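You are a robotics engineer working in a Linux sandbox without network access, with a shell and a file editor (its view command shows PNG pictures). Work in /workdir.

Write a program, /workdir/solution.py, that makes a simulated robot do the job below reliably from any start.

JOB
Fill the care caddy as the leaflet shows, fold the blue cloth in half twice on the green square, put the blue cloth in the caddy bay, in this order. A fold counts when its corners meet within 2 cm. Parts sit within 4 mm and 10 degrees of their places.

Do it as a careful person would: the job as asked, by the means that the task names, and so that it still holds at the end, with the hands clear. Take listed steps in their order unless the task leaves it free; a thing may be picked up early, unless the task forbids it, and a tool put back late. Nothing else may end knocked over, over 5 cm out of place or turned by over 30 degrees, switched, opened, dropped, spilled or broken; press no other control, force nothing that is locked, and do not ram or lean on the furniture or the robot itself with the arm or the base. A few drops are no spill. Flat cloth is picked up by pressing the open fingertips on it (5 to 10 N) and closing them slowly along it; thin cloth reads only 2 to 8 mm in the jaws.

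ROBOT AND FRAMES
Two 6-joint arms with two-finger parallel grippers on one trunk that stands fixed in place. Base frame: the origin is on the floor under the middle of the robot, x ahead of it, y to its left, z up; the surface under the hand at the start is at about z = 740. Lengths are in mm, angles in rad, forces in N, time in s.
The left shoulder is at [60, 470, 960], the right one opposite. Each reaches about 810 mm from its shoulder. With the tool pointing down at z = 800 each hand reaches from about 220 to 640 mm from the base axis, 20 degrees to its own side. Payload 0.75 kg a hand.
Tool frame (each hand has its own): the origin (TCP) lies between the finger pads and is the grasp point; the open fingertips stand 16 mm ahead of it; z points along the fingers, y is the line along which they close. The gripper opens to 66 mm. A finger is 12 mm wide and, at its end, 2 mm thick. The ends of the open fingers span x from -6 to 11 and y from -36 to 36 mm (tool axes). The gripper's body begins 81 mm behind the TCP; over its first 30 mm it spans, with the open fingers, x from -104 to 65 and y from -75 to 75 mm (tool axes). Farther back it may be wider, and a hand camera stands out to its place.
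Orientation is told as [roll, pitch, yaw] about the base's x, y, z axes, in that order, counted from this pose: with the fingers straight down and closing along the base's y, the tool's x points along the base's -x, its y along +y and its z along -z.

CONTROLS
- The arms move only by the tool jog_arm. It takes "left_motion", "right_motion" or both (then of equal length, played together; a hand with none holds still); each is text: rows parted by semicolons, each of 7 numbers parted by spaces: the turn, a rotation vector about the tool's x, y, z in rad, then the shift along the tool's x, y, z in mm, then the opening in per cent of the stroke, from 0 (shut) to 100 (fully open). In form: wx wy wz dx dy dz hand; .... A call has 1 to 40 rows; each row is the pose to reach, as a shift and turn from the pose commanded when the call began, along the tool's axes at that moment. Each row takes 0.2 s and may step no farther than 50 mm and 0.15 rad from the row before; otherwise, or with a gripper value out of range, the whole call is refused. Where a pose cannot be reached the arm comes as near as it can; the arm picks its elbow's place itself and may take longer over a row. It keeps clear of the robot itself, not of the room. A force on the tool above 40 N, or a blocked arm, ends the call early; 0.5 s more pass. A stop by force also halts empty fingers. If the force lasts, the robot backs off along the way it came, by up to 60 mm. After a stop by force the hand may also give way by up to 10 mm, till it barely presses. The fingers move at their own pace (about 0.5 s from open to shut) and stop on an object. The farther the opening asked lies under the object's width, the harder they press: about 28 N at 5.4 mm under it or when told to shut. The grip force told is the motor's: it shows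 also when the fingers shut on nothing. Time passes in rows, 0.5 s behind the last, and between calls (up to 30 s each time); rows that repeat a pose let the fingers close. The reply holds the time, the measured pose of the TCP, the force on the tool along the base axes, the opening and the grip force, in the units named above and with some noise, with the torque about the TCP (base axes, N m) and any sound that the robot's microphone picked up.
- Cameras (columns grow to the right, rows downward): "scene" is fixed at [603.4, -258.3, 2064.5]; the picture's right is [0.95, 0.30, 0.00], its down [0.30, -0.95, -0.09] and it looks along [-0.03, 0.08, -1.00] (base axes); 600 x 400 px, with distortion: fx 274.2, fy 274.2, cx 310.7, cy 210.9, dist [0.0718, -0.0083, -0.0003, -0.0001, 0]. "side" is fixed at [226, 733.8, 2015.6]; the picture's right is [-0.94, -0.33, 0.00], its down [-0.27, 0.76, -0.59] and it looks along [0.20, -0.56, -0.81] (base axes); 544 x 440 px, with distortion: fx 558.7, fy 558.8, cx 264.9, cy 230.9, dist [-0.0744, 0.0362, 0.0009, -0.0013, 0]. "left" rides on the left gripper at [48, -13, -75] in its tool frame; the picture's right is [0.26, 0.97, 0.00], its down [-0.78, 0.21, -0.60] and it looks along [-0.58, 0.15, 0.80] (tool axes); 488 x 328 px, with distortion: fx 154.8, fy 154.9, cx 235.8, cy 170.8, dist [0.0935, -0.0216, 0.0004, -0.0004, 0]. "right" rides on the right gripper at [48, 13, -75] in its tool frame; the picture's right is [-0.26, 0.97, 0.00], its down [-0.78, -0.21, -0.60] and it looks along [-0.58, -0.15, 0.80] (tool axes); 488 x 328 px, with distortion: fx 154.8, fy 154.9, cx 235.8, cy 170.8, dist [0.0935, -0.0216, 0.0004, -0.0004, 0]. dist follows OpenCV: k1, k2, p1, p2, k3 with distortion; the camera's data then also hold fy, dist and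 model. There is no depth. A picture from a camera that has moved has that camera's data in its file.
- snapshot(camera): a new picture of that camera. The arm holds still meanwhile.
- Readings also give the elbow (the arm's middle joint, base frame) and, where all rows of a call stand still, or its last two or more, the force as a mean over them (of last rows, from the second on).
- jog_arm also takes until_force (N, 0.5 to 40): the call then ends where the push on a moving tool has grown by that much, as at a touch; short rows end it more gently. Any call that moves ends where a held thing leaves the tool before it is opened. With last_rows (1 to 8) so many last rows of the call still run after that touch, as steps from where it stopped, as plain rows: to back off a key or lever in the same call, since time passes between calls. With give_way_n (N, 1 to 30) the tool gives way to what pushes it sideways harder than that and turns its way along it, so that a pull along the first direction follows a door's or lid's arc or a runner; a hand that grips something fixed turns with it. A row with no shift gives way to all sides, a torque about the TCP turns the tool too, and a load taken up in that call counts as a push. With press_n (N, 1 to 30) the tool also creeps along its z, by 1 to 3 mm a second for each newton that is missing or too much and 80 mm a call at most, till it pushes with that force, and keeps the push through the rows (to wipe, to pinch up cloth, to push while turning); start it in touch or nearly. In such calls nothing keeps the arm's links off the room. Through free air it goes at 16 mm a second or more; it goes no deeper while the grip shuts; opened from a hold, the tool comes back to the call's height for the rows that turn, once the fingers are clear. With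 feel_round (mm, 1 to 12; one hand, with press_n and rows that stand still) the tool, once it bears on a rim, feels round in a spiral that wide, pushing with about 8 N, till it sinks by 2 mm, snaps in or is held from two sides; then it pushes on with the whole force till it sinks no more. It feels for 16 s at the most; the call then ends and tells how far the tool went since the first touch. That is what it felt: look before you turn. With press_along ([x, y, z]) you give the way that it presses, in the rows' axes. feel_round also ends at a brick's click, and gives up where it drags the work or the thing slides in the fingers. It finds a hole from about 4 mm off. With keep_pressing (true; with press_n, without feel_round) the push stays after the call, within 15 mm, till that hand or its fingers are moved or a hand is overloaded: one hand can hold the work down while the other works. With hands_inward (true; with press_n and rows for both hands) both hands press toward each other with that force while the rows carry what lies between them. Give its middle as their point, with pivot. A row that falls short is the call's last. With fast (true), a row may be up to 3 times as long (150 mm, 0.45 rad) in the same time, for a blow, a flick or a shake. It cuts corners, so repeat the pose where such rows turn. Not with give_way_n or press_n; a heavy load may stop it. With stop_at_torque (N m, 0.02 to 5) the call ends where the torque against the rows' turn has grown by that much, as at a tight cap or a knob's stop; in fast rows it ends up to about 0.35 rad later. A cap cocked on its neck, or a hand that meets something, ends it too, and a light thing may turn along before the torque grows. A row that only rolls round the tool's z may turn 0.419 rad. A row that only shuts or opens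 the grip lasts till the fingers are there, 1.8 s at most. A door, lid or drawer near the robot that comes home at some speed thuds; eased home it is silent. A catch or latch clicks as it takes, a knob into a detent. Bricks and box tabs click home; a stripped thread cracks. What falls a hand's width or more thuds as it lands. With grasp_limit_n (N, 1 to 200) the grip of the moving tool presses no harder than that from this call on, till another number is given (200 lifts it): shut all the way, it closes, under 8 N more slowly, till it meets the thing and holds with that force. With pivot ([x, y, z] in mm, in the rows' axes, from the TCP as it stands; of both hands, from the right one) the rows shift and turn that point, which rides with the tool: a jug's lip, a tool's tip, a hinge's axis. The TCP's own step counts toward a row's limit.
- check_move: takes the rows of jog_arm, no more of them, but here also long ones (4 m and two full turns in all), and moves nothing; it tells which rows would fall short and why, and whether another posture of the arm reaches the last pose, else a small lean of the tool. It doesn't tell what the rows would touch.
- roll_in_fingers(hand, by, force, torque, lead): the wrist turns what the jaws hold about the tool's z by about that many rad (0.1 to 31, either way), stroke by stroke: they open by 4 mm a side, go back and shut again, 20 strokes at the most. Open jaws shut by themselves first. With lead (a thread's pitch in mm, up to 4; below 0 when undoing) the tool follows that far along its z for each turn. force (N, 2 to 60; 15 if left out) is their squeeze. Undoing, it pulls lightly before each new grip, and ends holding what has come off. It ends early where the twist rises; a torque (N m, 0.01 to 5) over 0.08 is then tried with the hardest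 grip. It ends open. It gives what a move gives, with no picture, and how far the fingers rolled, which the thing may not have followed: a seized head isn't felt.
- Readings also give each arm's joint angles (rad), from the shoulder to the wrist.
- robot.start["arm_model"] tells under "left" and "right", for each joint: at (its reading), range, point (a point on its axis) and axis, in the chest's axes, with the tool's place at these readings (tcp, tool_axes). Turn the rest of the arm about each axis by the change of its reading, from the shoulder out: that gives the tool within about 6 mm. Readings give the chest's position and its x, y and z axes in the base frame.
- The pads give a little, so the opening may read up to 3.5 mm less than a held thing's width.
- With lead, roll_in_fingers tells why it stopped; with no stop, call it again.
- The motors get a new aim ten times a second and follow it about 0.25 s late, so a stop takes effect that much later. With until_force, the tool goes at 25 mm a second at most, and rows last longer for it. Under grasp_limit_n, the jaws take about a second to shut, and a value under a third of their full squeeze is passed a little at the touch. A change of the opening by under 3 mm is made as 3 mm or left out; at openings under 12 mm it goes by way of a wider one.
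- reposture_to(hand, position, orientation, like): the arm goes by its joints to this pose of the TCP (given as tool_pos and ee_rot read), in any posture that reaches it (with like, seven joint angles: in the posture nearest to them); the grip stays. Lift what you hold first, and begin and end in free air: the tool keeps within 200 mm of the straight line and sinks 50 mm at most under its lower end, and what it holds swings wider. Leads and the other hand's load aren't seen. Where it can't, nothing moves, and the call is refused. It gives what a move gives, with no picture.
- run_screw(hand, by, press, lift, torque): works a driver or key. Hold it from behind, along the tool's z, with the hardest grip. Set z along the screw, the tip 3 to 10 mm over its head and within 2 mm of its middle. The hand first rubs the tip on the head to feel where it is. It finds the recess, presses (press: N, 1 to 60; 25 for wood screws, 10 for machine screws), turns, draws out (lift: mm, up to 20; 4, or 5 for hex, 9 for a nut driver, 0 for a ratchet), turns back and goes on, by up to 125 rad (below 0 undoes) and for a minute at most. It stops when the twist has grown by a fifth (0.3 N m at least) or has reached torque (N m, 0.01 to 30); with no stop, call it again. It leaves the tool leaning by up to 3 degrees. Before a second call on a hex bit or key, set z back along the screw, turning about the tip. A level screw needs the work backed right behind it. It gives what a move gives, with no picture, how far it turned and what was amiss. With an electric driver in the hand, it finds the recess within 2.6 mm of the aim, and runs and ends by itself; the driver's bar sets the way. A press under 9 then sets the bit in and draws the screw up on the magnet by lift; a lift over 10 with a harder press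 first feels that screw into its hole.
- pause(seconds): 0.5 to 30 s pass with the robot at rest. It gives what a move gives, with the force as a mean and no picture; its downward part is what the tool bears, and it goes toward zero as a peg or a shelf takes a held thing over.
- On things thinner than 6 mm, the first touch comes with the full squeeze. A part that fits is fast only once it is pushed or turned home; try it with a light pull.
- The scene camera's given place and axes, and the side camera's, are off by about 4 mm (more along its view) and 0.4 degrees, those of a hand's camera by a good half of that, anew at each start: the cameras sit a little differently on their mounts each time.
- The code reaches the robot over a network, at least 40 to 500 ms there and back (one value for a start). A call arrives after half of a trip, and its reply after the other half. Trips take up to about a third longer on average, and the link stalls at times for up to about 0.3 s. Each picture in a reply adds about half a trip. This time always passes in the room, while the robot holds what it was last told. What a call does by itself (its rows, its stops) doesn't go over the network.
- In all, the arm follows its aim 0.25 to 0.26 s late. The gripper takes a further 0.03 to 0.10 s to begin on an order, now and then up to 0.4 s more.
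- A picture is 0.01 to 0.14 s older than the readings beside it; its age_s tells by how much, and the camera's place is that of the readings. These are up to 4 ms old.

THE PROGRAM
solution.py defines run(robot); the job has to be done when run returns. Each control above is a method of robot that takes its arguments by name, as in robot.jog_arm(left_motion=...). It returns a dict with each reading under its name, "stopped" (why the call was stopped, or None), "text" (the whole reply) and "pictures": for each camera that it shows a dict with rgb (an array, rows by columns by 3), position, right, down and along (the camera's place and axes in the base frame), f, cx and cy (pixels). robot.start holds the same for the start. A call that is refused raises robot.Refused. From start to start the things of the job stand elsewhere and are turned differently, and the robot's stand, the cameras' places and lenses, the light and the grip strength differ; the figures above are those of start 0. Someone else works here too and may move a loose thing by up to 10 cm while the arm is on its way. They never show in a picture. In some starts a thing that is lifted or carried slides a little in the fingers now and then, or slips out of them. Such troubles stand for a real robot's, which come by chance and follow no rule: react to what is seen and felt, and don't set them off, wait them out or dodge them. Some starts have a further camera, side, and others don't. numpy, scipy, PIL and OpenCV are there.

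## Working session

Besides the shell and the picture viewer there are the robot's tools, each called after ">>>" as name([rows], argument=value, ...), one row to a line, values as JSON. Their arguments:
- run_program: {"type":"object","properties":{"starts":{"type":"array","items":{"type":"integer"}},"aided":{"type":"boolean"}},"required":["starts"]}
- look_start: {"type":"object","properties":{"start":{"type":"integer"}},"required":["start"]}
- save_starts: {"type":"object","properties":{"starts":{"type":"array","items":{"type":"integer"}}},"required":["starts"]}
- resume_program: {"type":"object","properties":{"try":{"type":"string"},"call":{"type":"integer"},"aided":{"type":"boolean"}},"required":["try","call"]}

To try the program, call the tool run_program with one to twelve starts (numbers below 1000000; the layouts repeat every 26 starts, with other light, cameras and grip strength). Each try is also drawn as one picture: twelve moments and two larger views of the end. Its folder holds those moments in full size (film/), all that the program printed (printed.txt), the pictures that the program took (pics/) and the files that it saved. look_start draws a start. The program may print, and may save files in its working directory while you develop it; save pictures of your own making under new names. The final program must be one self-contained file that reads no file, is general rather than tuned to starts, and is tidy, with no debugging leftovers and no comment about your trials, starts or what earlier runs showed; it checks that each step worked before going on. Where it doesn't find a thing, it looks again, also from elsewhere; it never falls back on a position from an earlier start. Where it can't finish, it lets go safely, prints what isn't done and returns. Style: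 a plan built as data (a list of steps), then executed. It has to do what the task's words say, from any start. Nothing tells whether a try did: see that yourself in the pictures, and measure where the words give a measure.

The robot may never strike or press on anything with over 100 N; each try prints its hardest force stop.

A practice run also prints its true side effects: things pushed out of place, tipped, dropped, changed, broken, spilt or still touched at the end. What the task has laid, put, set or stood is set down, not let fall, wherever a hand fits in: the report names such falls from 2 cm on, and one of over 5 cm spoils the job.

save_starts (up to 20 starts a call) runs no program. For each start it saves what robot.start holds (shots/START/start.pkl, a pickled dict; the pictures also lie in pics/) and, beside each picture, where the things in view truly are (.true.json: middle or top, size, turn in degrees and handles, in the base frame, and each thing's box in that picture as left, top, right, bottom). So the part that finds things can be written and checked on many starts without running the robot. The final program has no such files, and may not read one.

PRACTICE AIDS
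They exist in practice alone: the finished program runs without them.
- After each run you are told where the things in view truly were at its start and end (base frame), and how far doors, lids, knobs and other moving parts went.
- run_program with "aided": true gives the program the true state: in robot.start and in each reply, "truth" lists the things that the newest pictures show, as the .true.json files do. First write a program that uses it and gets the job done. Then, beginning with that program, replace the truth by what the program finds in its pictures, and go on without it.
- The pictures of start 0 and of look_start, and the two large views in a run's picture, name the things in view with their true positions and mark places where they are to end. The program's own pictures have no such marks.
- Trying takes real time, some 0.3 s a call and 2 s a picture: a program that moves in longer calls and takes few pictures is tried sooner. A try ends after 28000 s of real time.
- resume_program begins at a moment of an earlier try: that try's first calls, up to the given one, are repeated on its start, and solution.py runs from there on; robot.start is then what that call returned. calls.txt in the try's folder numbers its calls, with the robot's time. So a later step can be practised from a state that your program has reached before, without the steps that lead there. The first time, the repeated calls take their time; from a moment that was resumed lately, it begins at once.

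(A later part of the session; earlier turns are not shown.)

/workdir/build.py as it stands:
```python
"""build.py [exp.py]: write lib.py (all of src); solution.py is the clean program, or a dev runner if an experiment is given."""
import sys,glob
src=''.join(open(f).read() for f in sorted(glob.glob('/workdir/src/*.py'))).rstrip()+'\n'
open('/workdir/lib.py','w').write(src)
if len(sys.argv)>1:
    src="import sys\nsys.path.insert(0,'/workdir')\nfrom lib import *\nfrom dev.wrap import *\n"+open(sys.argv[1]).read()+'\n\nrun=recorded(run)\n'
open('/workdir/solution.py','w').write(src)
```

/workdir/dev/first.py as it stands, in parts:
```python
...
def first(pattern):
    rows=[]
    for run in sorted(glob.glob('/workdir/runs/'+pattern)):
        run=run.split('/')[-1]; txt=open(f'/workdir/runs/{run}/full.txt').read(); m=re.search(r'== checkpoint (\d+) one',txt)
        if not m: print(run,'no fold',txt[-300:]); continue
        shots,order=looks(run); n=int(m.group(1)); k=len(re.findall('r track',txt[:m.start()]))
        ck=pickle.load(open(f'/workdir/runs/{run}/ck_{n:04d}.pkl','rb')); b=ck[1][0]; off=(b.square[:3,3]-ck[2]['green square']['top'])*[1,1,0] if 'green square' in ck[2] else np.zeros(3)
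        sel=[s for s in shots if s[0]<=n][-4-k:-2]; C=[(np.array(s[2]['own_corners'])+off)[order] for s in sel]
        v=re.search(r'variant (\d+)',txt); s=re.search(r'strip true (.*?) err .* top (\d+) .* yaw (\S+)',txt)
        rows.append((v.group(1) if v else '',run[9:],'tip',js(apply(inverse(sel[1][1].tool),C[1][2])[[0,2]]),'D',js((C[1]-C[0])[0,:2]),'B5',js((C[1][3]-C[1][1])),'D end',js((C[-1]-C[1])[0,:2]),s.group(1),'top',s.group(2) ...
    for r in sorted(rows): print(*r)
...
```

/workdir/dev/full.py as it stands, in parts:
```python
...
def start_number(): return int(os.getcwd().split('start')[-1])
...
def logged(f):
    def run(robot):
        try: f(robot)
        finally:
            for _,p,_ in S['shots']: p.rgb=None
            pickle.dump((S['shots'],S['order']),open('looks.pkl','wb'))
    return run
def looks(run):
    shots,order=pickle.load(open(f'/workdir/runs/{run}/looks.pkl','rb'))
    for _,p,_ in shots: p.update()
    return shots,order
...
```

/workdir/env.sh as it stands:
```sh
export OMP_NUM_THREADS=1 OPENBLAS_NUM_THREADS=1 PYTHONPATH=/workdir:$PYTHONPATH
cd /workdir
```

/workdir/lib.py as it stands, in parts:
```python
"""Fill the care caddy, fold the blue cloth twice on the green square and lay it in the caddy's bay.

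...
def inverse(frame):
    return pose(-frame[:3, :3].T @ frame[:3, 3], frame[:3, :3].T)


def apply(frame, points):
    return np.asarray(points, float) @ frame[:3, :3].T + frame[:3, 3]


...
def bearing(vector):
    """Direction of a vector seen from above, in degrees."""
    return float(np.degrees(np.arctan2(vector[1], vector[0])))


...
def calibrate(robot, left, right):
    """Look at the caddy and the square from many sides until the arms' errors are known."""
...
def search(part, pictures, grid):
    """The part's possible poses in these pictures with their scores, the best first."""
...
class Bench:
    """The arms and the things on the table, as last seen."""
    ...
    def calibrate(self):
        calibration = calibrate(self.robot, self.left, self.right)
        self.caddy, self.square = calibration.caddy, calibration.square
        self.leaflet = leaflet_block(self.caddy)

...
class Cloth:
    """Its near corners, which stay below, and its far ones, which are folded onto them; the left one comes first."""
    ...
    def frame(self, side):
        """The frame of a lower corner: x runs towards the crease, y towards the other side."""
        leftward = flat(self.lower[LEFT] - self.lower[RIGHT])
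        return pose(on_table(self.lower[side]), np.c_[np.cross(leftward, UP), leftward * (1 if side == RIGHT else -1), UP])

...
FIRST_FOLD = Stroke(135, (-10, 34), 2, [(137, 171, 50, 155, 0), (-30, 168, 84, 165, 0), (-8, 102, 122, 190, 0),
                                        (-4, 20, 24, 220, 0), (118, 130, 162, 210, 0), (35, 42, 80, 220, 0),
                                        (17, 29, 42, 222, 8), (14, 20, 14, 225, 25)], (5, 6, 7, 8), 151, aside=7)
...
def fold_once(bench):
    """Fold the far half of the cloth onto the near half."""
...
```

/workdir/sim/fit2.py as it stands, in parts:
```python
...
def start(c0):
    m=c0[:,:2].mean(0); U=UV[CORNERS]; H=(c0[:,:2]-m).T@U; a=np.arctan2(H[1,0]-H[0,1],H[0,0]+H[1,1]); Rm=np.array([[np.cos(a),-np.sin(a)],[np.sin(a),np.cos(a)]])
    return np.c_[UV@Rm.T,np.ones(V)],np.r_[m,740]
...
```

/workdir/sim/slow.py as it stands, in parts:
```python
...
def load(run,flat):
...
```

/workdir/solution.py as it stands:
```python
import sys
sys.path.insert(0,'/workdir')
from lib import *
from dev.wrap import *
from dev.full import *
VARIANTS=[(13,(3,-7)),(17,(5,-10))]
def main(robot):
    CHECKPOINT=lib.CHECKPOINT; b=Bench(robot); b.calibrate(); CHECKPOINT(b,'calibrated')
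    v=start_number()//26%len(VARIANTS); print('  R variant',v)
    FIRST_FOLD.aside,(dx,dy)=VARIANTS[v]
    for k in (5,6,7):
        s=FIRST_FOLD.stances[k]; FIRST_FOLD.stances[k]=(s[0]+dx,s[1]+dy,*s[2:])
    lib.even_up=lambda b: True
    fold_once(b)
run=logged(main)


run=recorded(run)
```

```bash
cd /workdir && . ./env.sh && cat > /tmp/g1.py <<'EOF'
from dev.full import *
import sys,re
rows=[]
for run in sorted(sum([glob.glob('/workdir/runs/'+p) for p in sys.argv[1:]],[])):
    run=run.split('/')[-1]
    try:
        txt=open(f'/workdir/runs/{run}/full.txt').read(); m=re.search(r'== checkpoint (\d+) one',txt)
        if not m: continue
        shots,order=looks(run); n=int(m.group(1)); k=len(re.findall('r track',txt[:m.start()]))
        ck=pickle.load(open(f'/workdir/runs/{run}/ck_{n:04d}.pkl','rb')); b=ck[1][0]; off=(b.square[:3,3]-ck[2]['green square']['top'])*[1,1,0]
        sel=[s for s in shots if s[0]<=n][-4-k:-2]; C=[(np.array(s[2]['own_corners'])+off)[order] for s in sel]
        F=Cloth(C[0][:2].copy(),C[0][2:].copy()).frame(LEFT); L=lambda p:apply(inverse(F),p)
        s=re.search(r'strip true (.*?) seen .* top (\d+) .* yaw (\S+)',txt); w=re.search(r'pinch width (\S+)',txt).group(1)
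        tip=apply(inverse(sel[1][1].tool),C[1][2]); c0,c1=L(C[0]),L(C[1])
        rows.append((c1[3,0],run[:3],run[9:],int(run[9:])%26,'A0',js(c0[2]-[280,0,0]),'B0',js(c0[3]-[280,280,0]),'w',w,'| D',js(c1[0,:2]),'C',js((c1[1]-c0[1])[:2]),'A5',js(c1[2]),'B5',js((c1[3]-c0[1])[:2]),'tip',js(tip[[0,2]]),s.group(1),'top',s.group(2),'at',js(C[0][0][:2]),'yaw0 %.0f'%bearing(F[:3,0])))
    except Exception as e: print(run,repr(e))
for r in sorted(rows): print(*r[1:])
EOF
python /tmp/g1.py '107_*' '108_*' '110_*' | cut -c1-200
```

```text
108 382 18 A0 [2,6,3] B0 [-1,7,1] w 1.9 | D [19,-10] C [-6,-12] A5 [125,135,177] B5 [-18,19] tip [-1,1] A [-3,6] B [-32,-4] top 24 at [318,-330] yaw0 4
107 319 7 A0 [4,6,3] B0 [3,7,1] w 2.0 | D [16,-9] C [-2,-10] A5 [125,135,176] B5 [-13,11] tip [-3,1] A [9,4] B [-23,-1] top 40 at [340,-355] yaw0 1
108 343 5 A0 [1,4,3] B0 [3,5,1] w 1.7 | D [15,-8] C [-1,-12] A5 [125,135,180] B5 [-11,21] tip [4,2] A [5,11] B [-27,-8] top 50 at [338,-321] yaw0 1
108 369 5 A0 [2,3,3] B0 [2,5,1] w 1.8 | D [13,-5] C [-1,-6] A5 [130,134,179] B5 [-11,12] tip [-4,0] A [14,4] B [-24,0] top 49 at [336,-322] yaw0 1
110 476 8 A0 [2,4,3] B0 [3,6,1] w 1.6 | D [15,-10] C [0,-11] A5 [120,141,179] B5 [-9,25] tip [8,-1] A [4,7] B [-26,-4] top 41 at [350,-360] yaw0 0
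108 371 7 A0 [3,4,3] B0 [3,5,1] w 1.9 | D [18,-10] C [-1,-11] A5 [123,137,176] B5 [-9,18] tip [0,0] A [10,7] B [-20,-6] top 48 at [344,-349] yaw0 -0
108 372 8 A0 [1,4,3] B0 [3,6,1] w 2.2 | D [16,-7] C [-2,-9] A5 [122,136,179] B5 [-8,14] tip [2,-1] A [0,7] B [-15,-7] top 34 at [354,-358] yaw0 -1
107 330 18 A0 [3,7,3] B0 [-1,8,1] w 2.0 | D [2,-10] C [-23,-12] A5 [126,132,176] B5 [-7,2] tip [-3,1] A [26,0] B [3,10] top 39 at [318,-329] yaw0 4
110 492 24 A0 [4,6,3] B0 [2,7,1] w 1.8 | D [21,-8] C [-7,-8] A5 [123,136,179] B5 [-7,14] tip [3,-1] A [6,5] B [-4,-6] top 41 at [332,-329] yaw0 -0
107 304 18 A0 [3,7,3] B0 [0,8,1] w 2.3 | D [15,-6] C [-2,-11] A5 [125,138,176] B5 [-6,20] tip [2,1] A [1,5] B [-17,-6] top 22 at [323,-328] yaw0 3
108 365 1 A0 [1,5,3] B0 [1,7,1] w 1.9 | D [14,-9] C [-2,-10] A5 [121,144,172] B5 [-5,14] tip [7,6] A [12,7] B [-14,-2] top 41 at [318,-328] yaw0 4
107 291 5 A0 [1,3,3] B0 [3,4,1] w 2.0 | D [14,-7] C [-5,-8] A5 [123,142,182] B5 [-4,12] tip [6,-4] A [-1,7] B [-1,-5] top 18 at [337,-323] yaw0 1
107 317 5 A0 [3,4,3] B0 [2,5,1] w 1.9 | D [14,-7] C [-3,-8] A5 [121,145,170] B5 [-3,18] tip [7,8] A [9,9] B [-10,-5] top 39 at [334,-329] yaw0 1
110 469 1 A0 [3,8,3] B0 [0,7,1] w 1.6 | D [14,-10] C [-10,-9] A5 [120,142,180] B5 [-3,20] tip [6,0] A [4,6] B [-6,-4] top 40 at [327,-332] yaw0 3
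107 336 24 A0 [1,4,3] B0 [3,5,1] w 2.1 | D [12,-10] C [2,-10] A5 [120,140,181] B5 [-2,5] tip [6,-4] A [5,4] B [-8,4] top 20 at [325,-325] yaw0 2
107 313 1 A0 [1,5,3] B0 [1,7,1] w 1.8 | D [10,-7] C [-2,-7] A5 [116,147,175] B5 [-2,0] tip [11,3] A [8,6] B [0,-3] top 19 at [309,-332] yaw0 6
110 502 8 A0 [2,5,3] B0 [2,6,1] w 1.5 | D [20,-12] C [0,-14] A5 [117,149,177] B5 [-2,31] tip [13,0] A [6,7] B [-21,-3] top 44 at [349,-349] yaw0 -0
108 356 18 A0 [3,7,3] B0 [0,8,1] w 1.8 | D [14,-6] C [-6,-7] A5 [123,142,186] B5 [-1,4] tip [9,-5] A [8,6] B [4,-4] top 18 at [323,-326] yaw0 2
110 501 7 A0 [3,5,3] B0 [2,6,1] w 1.9 | D [17,-13] C [1,-13] A5 [119,141,179] B5 [0,30] tip [7,0] A [11,2] B [-29,4] top 40 at [343,-352] yaw0 1
108 362 24 A0 [2,5,3] B0 [2,6,1] w 2.2 | D [14,-8] C [3,-11] A5 [126,134,181] B5 [0,17] tip [5,0] A [7,11] B [-12,-12] top 48 at [325,-324] yaw0 2
107 293 7 A0 [3,5,3] B0 [3,6,1] w 2.0 | D [13,-10] C [-1,-11] A5 [118,142,181] B5 [1,7] tip [7,-3] A [11,4] B [0,-1] top 18 at [341,-349] yaw0 0
110 473 5 A0 [1,4,3] B0 [2,6,1] w 2.0 | D [15,-7] C [0,-10] A5 [122,147,177] B5 [2,28] tip [9,1] A [6,8] B [-18,-6] top 41 at [346,-320] yaw0 -1
110 495 1 A0 [2,5,3] B0 [1,6,1] w 1.5 | D [7,-2] C [-3,-2] A5 [116,146,180] B5 [3,33] tip [12,0] A [2,9] B [-10,-9] top 27 at [309,-333] yaw0 6
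107 287 1 A0 [1,5,3] B0 [1,6,1] w 1.8 | D [9,-6] C [3,-8] A5 [119,145,176] B5 [3,11] tip [9,4] A [0,9] B [-1,-5] top 19 at [309,-331] yaw0 6
108 339 1 A0 [1,4,3] B0 [3,5,1] w 2.0 | D [11,-7] C [2,-7] A5 [122,137,187] B5 [4,12] tip [8,-5] A [-7,12] B [-2,-9] top 19 at [313,-329] yaw0 5
110 512 18 A0 [3,7,3] B0 [-2,9,1] w 2.0 | D [15,-9] C [3,-10] A5 [115,149,175] B5 [8,31] tip [17,2] A [-1,9] B [-12,-13] top 28 at [314,-329] yaw0 4
110 499 5 A0 [3,4,3] B0 [2,6,1] w 1.5 | D [17,-8] C [0,-7] A5 [122,144,178] B5 [12,14] tip [9,1] A [11,6] B [-1,1] top 40 at [335,-330] yaw0 1
107 294 8 A0 [1,4,3] B0 [3,5,1] w 2.0 | D [7,-5] C [2,-6] A5 [117,146,174] B5 [18,22] tip [12,4] A [-1,12] B [5,-8] top 19 at [351,-353] yaw0 -0
108 346 8 A0 [2,4,3] B0 [3,5,1] w 1.9 | D [12,-8] C [0,-8] A5 [121,140,173] B5 [21,26] tip [13,5] A [-10,21] B [11,-17] top 18 at [353,-346] yaw0 -1
108 345 7 A0 [3,4,3] B0 [3,6,1] w 2.2 | D [12,-8] C [1,-6] A5 [120,140,176] B5 [21,25] tip [11,4] A [-4,15] B [9,-12] top 18 at [346,-354] yaw0 0
107 320 8 A0 [4,5,3] B0 [3,7,1] w 1.8 | D [9,-7] C [4,-7] A5 [122,143,168] B5 [24,22] tip [6,9] A [4,12] B [9,-10] top 18 at [343,-354] yaw0 1
108 388 24 A0 [1,4,3] B0 [3,5,1] w 1.7 | D [11,-18] C [-2,-18] A5 [121,140,175] B5 [25,5] tip [6,3] A [21,9] B [19,-4] top 21 at [326,-323] yaw0 2
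110 475 7 A0 [4,5,3] B0 [3,6,1] w 1.8 | D [12,-8] C [4,-7] A5 [118,149,173] B5 [28,28] tip [11,4] A [2,9] B [7,-7] top 18 at [343,-354] yaw0 0
110 486 18 A0 [4,7,3] B0 [0,9,1] w 1.7 | D [12,-9] C [4,-10] A5 [119,154,171] B5 [43,31] tip [16,6] A [5,15] B [21,-13] top 25 at [324,-326] yaw0 2
110 518 24 A0 [1,3,3] B0 [3,5,1] w 1.5 | D [5,-15] C [1,-15] A5 [121,141,179] B5 [45,5] tip [5,0] A [32,0] B [23,6] top 41 at [326,-324] yaw0 2
```

```bash
cd /workdir && ls -la sim old v | head -70; wc -l sim/*.py
```

```text
old:
total 84044
drwxr-xr-x  2 agent agent     4096 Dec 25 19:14 .
drwxr-xr-x 13 agent agent     4096 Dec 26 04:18 ..
-rw-r--r--  1 agent agent 85962715 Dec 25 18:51 cal.pkl
-rw-r--r--  1 agent agent    29160 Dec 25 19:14 lib_v1.py
-rw-r--r--  1 agent agent      792 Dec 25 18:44 t1.py
-rw-r--r--  1 agent agent      735 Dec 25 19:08 t10.py
-rw-r--r--  1 agent agent     1527 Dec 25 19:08 t11.py
-rw-r--r--  1 agent agent      634 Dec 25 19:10 t12.py
-rw-r--r--  1 agent agent     4292 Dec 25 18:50 t2.py
-rw-r--r--  1 agent agent     1350 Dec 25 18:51 t3.py
-rw-r--r--  1 agent agent     1821 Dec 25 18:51 t4.py
-rw-r--r--  1 agent agent      844 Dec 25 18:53 t5.py
-rw-r--r--  1 agent agent     1383 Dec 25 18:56 t6.py
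-rw-r--r--  1 agent agent      892 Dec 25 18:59 t7.py
-rw-r--r--  1 agent agent     1500 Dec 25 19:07 t8.py
-rw-r--r--  1 agent agent      207 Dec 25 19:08 t9.py
-rw-r--r--  1 agent agent     1341 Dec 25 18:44 t_cam.py

sim:
total 178148
drwxr-xr-x  2 agent agent     4096 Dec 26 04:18 .
drwxr-xr-x 13 agent agent     4096 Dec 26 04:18 ..
-rw-r--r--  1 agent agent    11732 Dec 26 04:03 cloth.py
-rw-r--r--  1 agent agent     1546 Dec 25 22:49 cma.py
-rw-r--r--  1 agent agent  3121730 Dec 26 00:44 ep044.pkl
-rw-r--r--  1 agent agent    83017 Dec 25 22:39 ep2.pkl
-rw-r--r--  1 agent agent  2559260 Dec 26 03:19 epall.pkl
-rw-r--r--  1 agent agent   106505 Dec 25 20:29 episodes.pkl
-rw-r--r--  1 agent agent     2146 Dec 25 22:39 episodes.py
-rw-r--r--  1 agent agent      545 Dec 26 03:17 eps.py
-rw-r--r--  1 agent agent      887 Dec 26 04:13 f2.log
-rw-r--r--  1 agent agent     1618 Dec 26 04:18 fast.py
-rw-r--r--  1 agent agent     2078 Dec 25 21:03 fit.py
-rw-r--r--  1 agent agent     3324 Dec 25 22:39 fit2.py
-rw-r--r--  1 agent agent      244 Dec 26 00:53 fit3.pkl
-rw-r--r--  1 agent agent      939 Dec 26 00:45 fit3.py
-rw-r--r--  1 agent agent      916 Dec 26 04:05 fit4.py
-rw-r--r--  1 agent agent      376 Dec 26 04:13 fit4f2.pkl
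-rw-r--r--  1 agent agent      418 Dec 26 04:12 fit4l0.pkl
-rw-r--r--  1 agent agent     1997 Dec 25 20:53 fold.py
-rw-r--r--  1 agent agent     5057 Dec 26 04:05 g.py
-rw-r--r--  1 agent agent     2100 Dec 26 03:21 g15.log
-rw-r--r--  1 agent agent     2091 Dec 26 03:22 g17.log
-rw-r--r--  1 agent agent     2337 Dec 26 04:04 g2.log
-rw-r--r--  1 agent agent     2339 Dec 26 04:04 g3.log
-rw-r--r--  1 agent agent      895 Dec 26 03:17 grid1.py
-rw-r--r--  1 agent agent      448 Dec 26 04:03 grid2.py
-rw-r--r--  1 agent agent     7145 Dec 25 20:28 jit.py
-rw-r--r--  1 agent agent      946 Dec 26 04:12 l0.log
-rw-r--r--  1 agent agent     1310 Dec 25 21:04 o1.py
-rw-r--r--  1 agent agent      628 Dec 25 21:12 o1_corner.pkl
-rw-r--r--  1 agent agent      316 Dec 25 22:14 o2.pkl
-rw-r--r--  1 agent agent     1247 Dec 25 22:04 o2.py
-rw-r--r--  1 agent agent      316 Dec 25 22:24 o3.pkl
-rw-r--r--  1 agent agent     2012 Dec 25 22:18 o3.py
-rw-r--r--  1 agent agent     1480 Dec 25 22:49 o4.py
-rw-r--r--  1 agent agent      356 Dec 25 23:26 o4H.pkl
-rw-r--r--  1 agent agent      356 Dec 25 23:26 o4S.pkl
-rw-r--r--  1 agent agent     2313 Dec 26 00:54 o5.py
-rw-r--r--  1 agent agent      300 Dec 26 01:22 o5one.pkl
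-rw-r--r--  1 agent agent      380 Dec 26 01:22 o5two.pkl
-rw-r--r--  1 agent agent     1431 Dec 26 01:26 o6.py
-rw-r--r--  1 agent agent      300 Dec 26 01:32 o6mid.pkl
-rw-r--r--  1 agent agent      300 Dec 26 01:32 o6quarter.pkl
-rw-r--r--  1 agent agent     3041 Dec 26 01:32 o7.py
-rw-r--r--  1 agent agent      268 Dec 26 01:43 o7a.pkl
-rw-r--r--  1 agent agent      268 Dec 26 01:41 o7b.pkl
-rw-r--r--  1 agent agent     1426 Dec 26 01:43 o8.py
  181 sim/cloth.py
   16 sim/cma.py
   37 sim/episodes.py
    9 sim/eps.py
   27 sim/fast.py
   32 sim/fit.py
   48 sim/fit2.py
   16 sim/fit3.py
   10 sim/fit4.py
   32 sim/fold.py
   72 sim/g.py
   17 sim/grid1.py
    6 sim/grid2.py
  110 sim/jit.py
   21 sim/o1.py
   16 sim/o2.py
   28 sim/o3.py
   19 sim/o4.py
   31 sim/o5.py
   16 sim/o6.py
   39 sim/o7.py
   17 sim/o8.py
   27 sim/o9.py
    9 sim/pool1.py
   12 sim/pool4.py
   15 sim/pool5.py
   67 sim/real.py
   13 sim/s1.py
   45 sim/slow.py
   11 sim/t1.py
    5 sim/t2.py
   15 sim/t3.py
    5 sim/t4.py
    6 sim/t5.py
    9 sim/t6.py
   33 sim/u1.py
   21 sim/w1.py
   22 sim/w2.py
 1115 total
```

```bash
cd /workdir && cat sim/g.py sim/fast.py; head -30 sim/cloth.py; tail -5 sim/f2.log sim/l0.log
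```

```text
"""corner grasps; the edge x=+140 is folded towards -x: A=2 -> D=3, B=1 -> C=0"""
from sim.fold import *
from lib import unit,level,bearing,UP,norm,blend
def material(uv):
    P=UV[TRI]; e1,e2,q=P[:,1]-P[:,0],P[:,2]-P[:,0],uv-P[:,0]; cr=lambda a,b:a[:,0]*b[:,1]-a[:,1]*b[:,0]
    det=cr(e1,e2); u,v=cr(q,e2)/det,cr(e1,q)/det; b=np.c_[1-u-v,u,v]; k=b.min(1).argmax(); return TRI[k],b[k]
def frame(p,yaw,lean=0):
    """x across, y along the closing line (inward at the pinch, outward at the goal), z up the fingers"""
    return pose(p,turn([0,0,np.radians(yaw-90)])@turn([-np.radians(lean),0,0]))
_h={}
def grab(ks,inner=28,side=0):
    hits=[];loc=[]
    for n,k in enumerate(ks):
        if (k,inner,side) not in _h:
            q=UV[CORNERS[k]]; d=-unit(q); a=np.array([-d[1],d[0]]); _h[k,inner,side]=[(material((q+d*(inner-z)+a*(x+side)).clip(-140,140)),z) for z in(0,6,12) for x in(-5,5)]
        for h,z in _h[k,inner,side]: hits.append(h); loc.append((z,n))
    at=c.pin(*zip(*hits),k=.15); loc=np.array(loc,float); tip=at[loc[:,0]==0].mean(0); inw=unit((tip-at[loc[:,0]==12].mean(0))*[1,1,0]); tip[2]=min(tip[2],3*len(ks))
    F=frame(tip,bearing(inw)); L0=(at-tip)@F[:3,:3]; L1=np.c_[np.sign(L0[:,0])*5,2.2*(loc[:,1]-loc[:,1].mean()),loc[:,0]+1]
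    for u in np.linspace(0,1,13)[1:]:
        th=u*np.pi/2; c.advance((L0*(1-u)+u*np.c_[L1[:,0],L1[:,1]*np.sin(th)-L1[:,2]*np.cos(th),L1[:,2]*np.sin(th)])@F[:3,:3].T+tip)
    c.local=L1; c.tip=F; c.at=np.r_[tip,bearing(inw),0]; return tip,bearing(inw)
def to(*ws,speed=110):
    for w in ws:
        w=np.array(w,float); w[2]=max(w[2],6); t=max(norm(w[:3]-c.at[:3])/speed,norm(w[3:]-c.at[3:])/60,.1); n=int(np.ceil(t/.15))
        c.through([frame(q[:3],*q[3:]) for q in np.linspace(c.at,w,n+1)[1:]],.15); c.at=w
def near(a,b): return b+(a-b+180)%360-180
def arc(goal,out,apex,lean=20,short=28,h=16,sharp=0,n=12,each=None):
    a=c.at.copy(); e=np.r_[(goal-short*level(out))[:2],h]; out=near(out,a[3])
    for u in np.linspace(0,1,n+1)[1:]:
        th=np.pi*u; to(np.r_[a[:3]+(e-a[:3])*((1-sharp)*(1-np.cos(th))/2+sharp*u)+np.sin(th)*UP*(apex-h/2),a[3]+(out-a[3])*min(1,u/.85),lean*np.clip(2.5*u-1.5,0,1)]); each and each(u)
def top(t=''): return label(draw(c.x,0,90,200,400),t)
def side(t='',az=60,el=30):
    T=c.tip.copy(); T[:3,2]*=-1; return label(draw(c.x,az,el,200,400,(0,0,30),T),t)
def show(): return c.corners().round().astype(int).tolist()
def bottom_frame():
    """origin: the middle of the bottom's open edge; x towards the crease"""
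    k=c.corners(); y=unit((k[3]-k[0])*[1,1,0]); return (k[0]+k[3])/2*[1,1,0],np.cross(y,UP),y
def place(sgn,w):
    """w: along from the open edge, out from the middle line to the corner's side, height, yaw (as for side +), lean"""
    o,x,y=bottom_frame(); return np.r_[(o+w[0]*x+sgn*w[1]*y)[:2],w[2],near(bearing(x)+sgn*w[3],c.at[3]),w[4]]
def result():
    k=c.corners(); return norm(k[2]-k[3]),norm(k[1]-k[0]),np.linalg.norm(c.x-c.x[IDX[::-1].ravel()],axis=1).mean()
def slid():
    o,x,y=bottom_frame(); return norm(o-[-140,0,0]),bearing(x)
_cfg={}
def shake(seed,amount=1):
    """one of 48 variants of the cloth; returns a generator for the other noise"""
    k=seed%48
    if k not in _cfg:
        r=np.random.default_rng(k+1000); n=r.standard_normal(9).clip(-1.7,1.7); u=(k*.618)%1
        c.config(ell=16*np.exp(.12*n[0]),mu=.37*np.exp(.1*n[1]),mucc=1.2*np.exp(.12*n[2]),shear=.22*np.exp(.6*n[3]),twist=.45+.12*n[4],spread=(.8-.7*u)*np.exp(.3*n[5]),squash=.002*np.exp(.8*n[6]),
                 bfric=.1+.6*u,soft=2*u*np.exp(.4*n[7]),hard=1.1-.7*u,air=3,push=.15,mode=k%4)
        _cfg[k]=c.p,{q:c.j.get(q) for q in('nedge','nbend')},{q:c.a[q].copy() for q in 'EA EB EL EK ED BA BB BC BK BL'.split()}
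    p,cnt,arr=_cfg[k]; c.p=p; c.j.set(**{q:int(v) for q,v in cnt.items()},mu=p['mu'],mucc=p['mucc'],spread=p['spread']*CELL,**{q:p[q] for q in('bfric','soft','hard')})
    for q,v in arr.items(): c.a[q][:]=v
    return np.random.default_rng(seed)
def grab_at(p,inw):
    """every layer under the inner finger at p is caught, with what lies outward of it stood up in the jaws"""
    hits=[];loc=[]; H=c.under(np.r_[p[:2],0]); H.sort(key=lambda h:h[1]@c.x[h[0],2]); a=np.array([-inw[1],inw[0]])
    for n,(tri,b) in enumerate(H):
        J=(UV[tri[1:]]-UV[tri[0]]).T@np.linalg.pinv((c.x[tri[1:],:2]-c.x[tri[0],:2]).T); q=b@UV[tri]
        for z in(0,10,20):
            for x in(-5,5):
                m=q+unit(J@-inw[:2])*z+unit(J@a)*x
                if abs(m).max()<=140: hits.append(material(m)); loc.append((z,n,x))
    if len(hits)<2: return False
    at=c.pin(*zip(*hits),k=.15); loc=np.array(loc,float); tip=np.r_[p[:2],2*len(H)]
    F=frame(tip,bearing(inw)); L0=(at-tip)@F[:3,:3]; L1=np.c_[-loc[:,2],2.3*(loc[:,1]-(len(H)-1)/2),loc[:,0]+1]
    for u in np.linspace(0,1,17)[1:]:
        th=u*np.pi/2; off=L1[:,1]; Lr=np.c_[L1[:,0],off*np.sin(th)-L1[:,2]*np.cos(th),L1[:,2]*np.sin(th)+off*np.cos(th)]; k=min(1,2*u)
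        c.advance((L0*(1-k)+k*Lr)@F[:3,:3].T+tip)
    c.local=L1; c.tip=F; c.at=np.r_[tip,bearing(inw),0]; return len(H)
"""first folds of the real runs, replayed"""
from sim.slow import *
def first(ep):
    st=[]
    for d in ep['steps']:
        st.append(d)
        if d[0]=='see' and d[4] is not None and any(q[0]=='free' for q in st): break
    return {**ep,'steps':st}
FAST=[first(e) for e in pickle.load(open('/workdir/sim/epall.pkl','rb'))]
def gaps(k,A):
    D,B,C=[(0,2,1),(3,1,2)][A==0] if A in(0,3) else None; y=unit((k[D]-k[C])*[1,1,0]); x=np.cross(y,UP); return np.array([(k[A]-k[D])@x,(k[A]-k[D])@y,(k[B]-k[C])@x,(k[B]-k[C])@y])
def fast(ep,ims=None):
    low=np.array([0,0,TABLE]); out=[]; took=False
    for d in ep['steps']:
        if d[0]=='take': lay_flat(ep['flat']-10*d[2]); grab([3],DEEP[0]+17); took=True
        elif not took: continue
        elif d[0]=='go':
            ws=d[1].copy(); ws[:,2]-=TABLE; ws[:,3]+=near(ws[0,3],c.at[3])-ws[0,3]; ws[-1,:3]=d[3]-low; ws[0]=c.at; drive(ws,d[2])
        elif d[0]=='free': c.release(.4)
        elif d[0]=='see':
            out.append(np.linalg.norm(c.corners()-(d[1]-low),axis=1).mean())
            if d[4] is not None:
                o,blue,ok,im=d[4]; area=((silhouette(o,blue.shape)^blue)&ok).sum()*RES**2/800
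                return np.nan_to_num(np.r_[np.mean(out),area,c.x[:,2].max(),d[3],gaps(c.corners(),3),gaps(d[1],3)],nan=200)
def summary(r):
    cc=lambda a,b:'%.0f±%.0f vs %.0f±%.0f r%.2f'%(np.median(a),a.std(),np.median(b),b.std(),np.corrcoef(a.clip(-50,50),b.clip(-50,50))[0,1])
    return 'corner %.1f area %.1f | top %s | Ax %s | Ay %s | Bx %s | By %s'%(r[:,0].mean(),r[:,1].mean(),cc(r[:,2],r[:,3]),*[cc(r[:,4+k],r[:,8+k]) for k in range(4)])
import numpy as np,cv2,os
from sim.jit import Jit
N=int(os.environ.get('N',17)); V=N*N; CELL=280/(N-1); T=2*(N-1)**2
SRC='''
def broad():
    ncand=0
    for j in range(T):
        c=(X[TA[j]]+X[TB[j]]+X[TC[j]])*0.33333
        for i in range(V):
            if sq(X[i]-c)<reach2:
                if OK[j*V+i]>0 and ncand<29000:
                    CV[ncand]=i; CT[ncand]=j; ncand+=1
            else: SIDE[j*V+i]=0
def narrow():
    ncon=0
    for k in range(ncand):
        i=CV[k]; j=CT[k]; a=X[TA[j]]; e1=X[TB[j]]-a; e2=X[TC[j]]-a; p=X[i]-a
        m=cross(e1,e2); r=1./(sq(m)+1e-6); u=dot(cross(p,e2),m)*r; v=dot(cross(e1,p),m)*r; kk=j*V+i
        lo=min(min(u,v),1.-u-v); m=m*sqrt(r); h=dot(p,m)
        if lo>-0.12 and abs(h)<5. and ncon<5000:
            if SIDE[kk]==0:
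                SIDE[kk]=1
                if h<0.: SIDE[kk]=2
            if SIDE[kk]==2:
                m=-m; h=-h
            if h<thick+1.2:
                w=max(1.-u-v,0.); u=max(u,0.); v=max(v,0.); r=1./(u+v+w); u*=r; v*=r; w*=r
                KV[ncon]=i; KA[ncon]=TA[j]; KB[ncon]=TB[j]; KC[ncon]=TC[j]; KN[ncon]=m; KU[ncon]=u; KW[ncon]=w; KQ[ncon]=v
                KM[ncon]=1./(1.+u*u+v*v+w*w); ncon+=1
        else: SIDE[kk]=0tail: option used in invalid context -- 5
```

```bash
cd /workdir && ls -t exp | head -30 | tr '\n' ' '; for f in fold5 fold6 fold7 fold8 fold9 c1 c2 c3 c4; do echo "== $f"; grep -n -E '\([-0-9]+,[-0-9]+,[-0-9]+,[-0-9]+' exp/$f.py | cut -c1-330 | head -7; done
```

```text
c5.py c6.py c4.py c3.py c2.py c1.py all.py b5.py b4.py b3.py t2.py t1.py r2.py r1.py b2.py b1.py m1.py fast1.py two1.py hand4.py hand3.py hand2.py hand1.py bag1.py hang2.py hang1.py fold9.py fold8.py fold7.py fold6.py == fold5
== fold6
== fold7
== fold8
== fold9
== c1
5:    if start_number()%52>=26: print('  R N2'); FIRST_FOLD.stances[1:4]=[(-30,168,84,165,0),(-8,102,122,190,0),(-4,20,24,220,0)]
== c2
6:    if n2: print('  R N2'); st[1:4]=[(-30,168,84,165,0),(-8,102,122,190,0),(-4,20,24,220,0)]
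35:    go('b5',(110,110,150,210,0),tr=True); go('b6',(20,100,125,200,0),tr=True); go('b7',(0,55,65,215,0),tr=True); go('b9',(10,28,26,222,10),st[8],tr=True)
== c3
2:N2=[(-30,168,84,165,0),(-8,102,122,190,0),(-4,20,24,220,0)]
11:    st=FIRST_FOLD.stances; FIRST_FOLD.looks=(5,6,8,9)
13:    if v==2: st[5:8]=[(40,75,115,210,0),(8,45,65,220,0),(10,26,22,222,10)]
14:    if v==3: st[5:]=[(35,42,80,220,0),(20,30,42,222,8),(17,21,14,225,25)]; FIRST_FOLD.looks=(5,6,7,8)
== c4
2:LIFTS=[(118,132,160,210,0),(112,122,148,210,0)]
```

```bash
cd /workdir && . ./env.sh && cat > exp/c5.py <<'EOF'
from dev.full import *
VARIANTS=[[(137,171,50,155,0),(-14,168,84,165,0),(2,102,122,190,0),(6,20,24,220,0),(118,130,162,210,0)],
          [(137,150,50,155,0),(-14,138,66,165,0),(-4,80,100,190,0),(0,20,24,220,0),(108,92,148,210,0)],
          [(137,171,50,155,0),(-30,168,84,165,0),(-8,102,122,190,0),(-4,20,24,220,0),(112,88,152,210,0)]]
def main(robot):
    CHECKPOINT=lib.CHECKPOINT; b=Bench(robot); b.calibrate(); CHECKPOINT(b,'calibrated')
    v=start_number()//26%len(VARIANTS); print('  R variant',v)
    FIRST_FOLD.stances[:5]=VARIANTS[v]
    lib.even_up=lambda b: True
    fold_once(b)
run=logged(main)
EOF
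python build.py exp/c5.py; python -c "print([26*k+l for k in (21,22,23) for l in (5,7,8,24)])"
```

```text
[551, 553, 554, 570, 577, 579, 580, 596, 603, 605, 606, 622]
```

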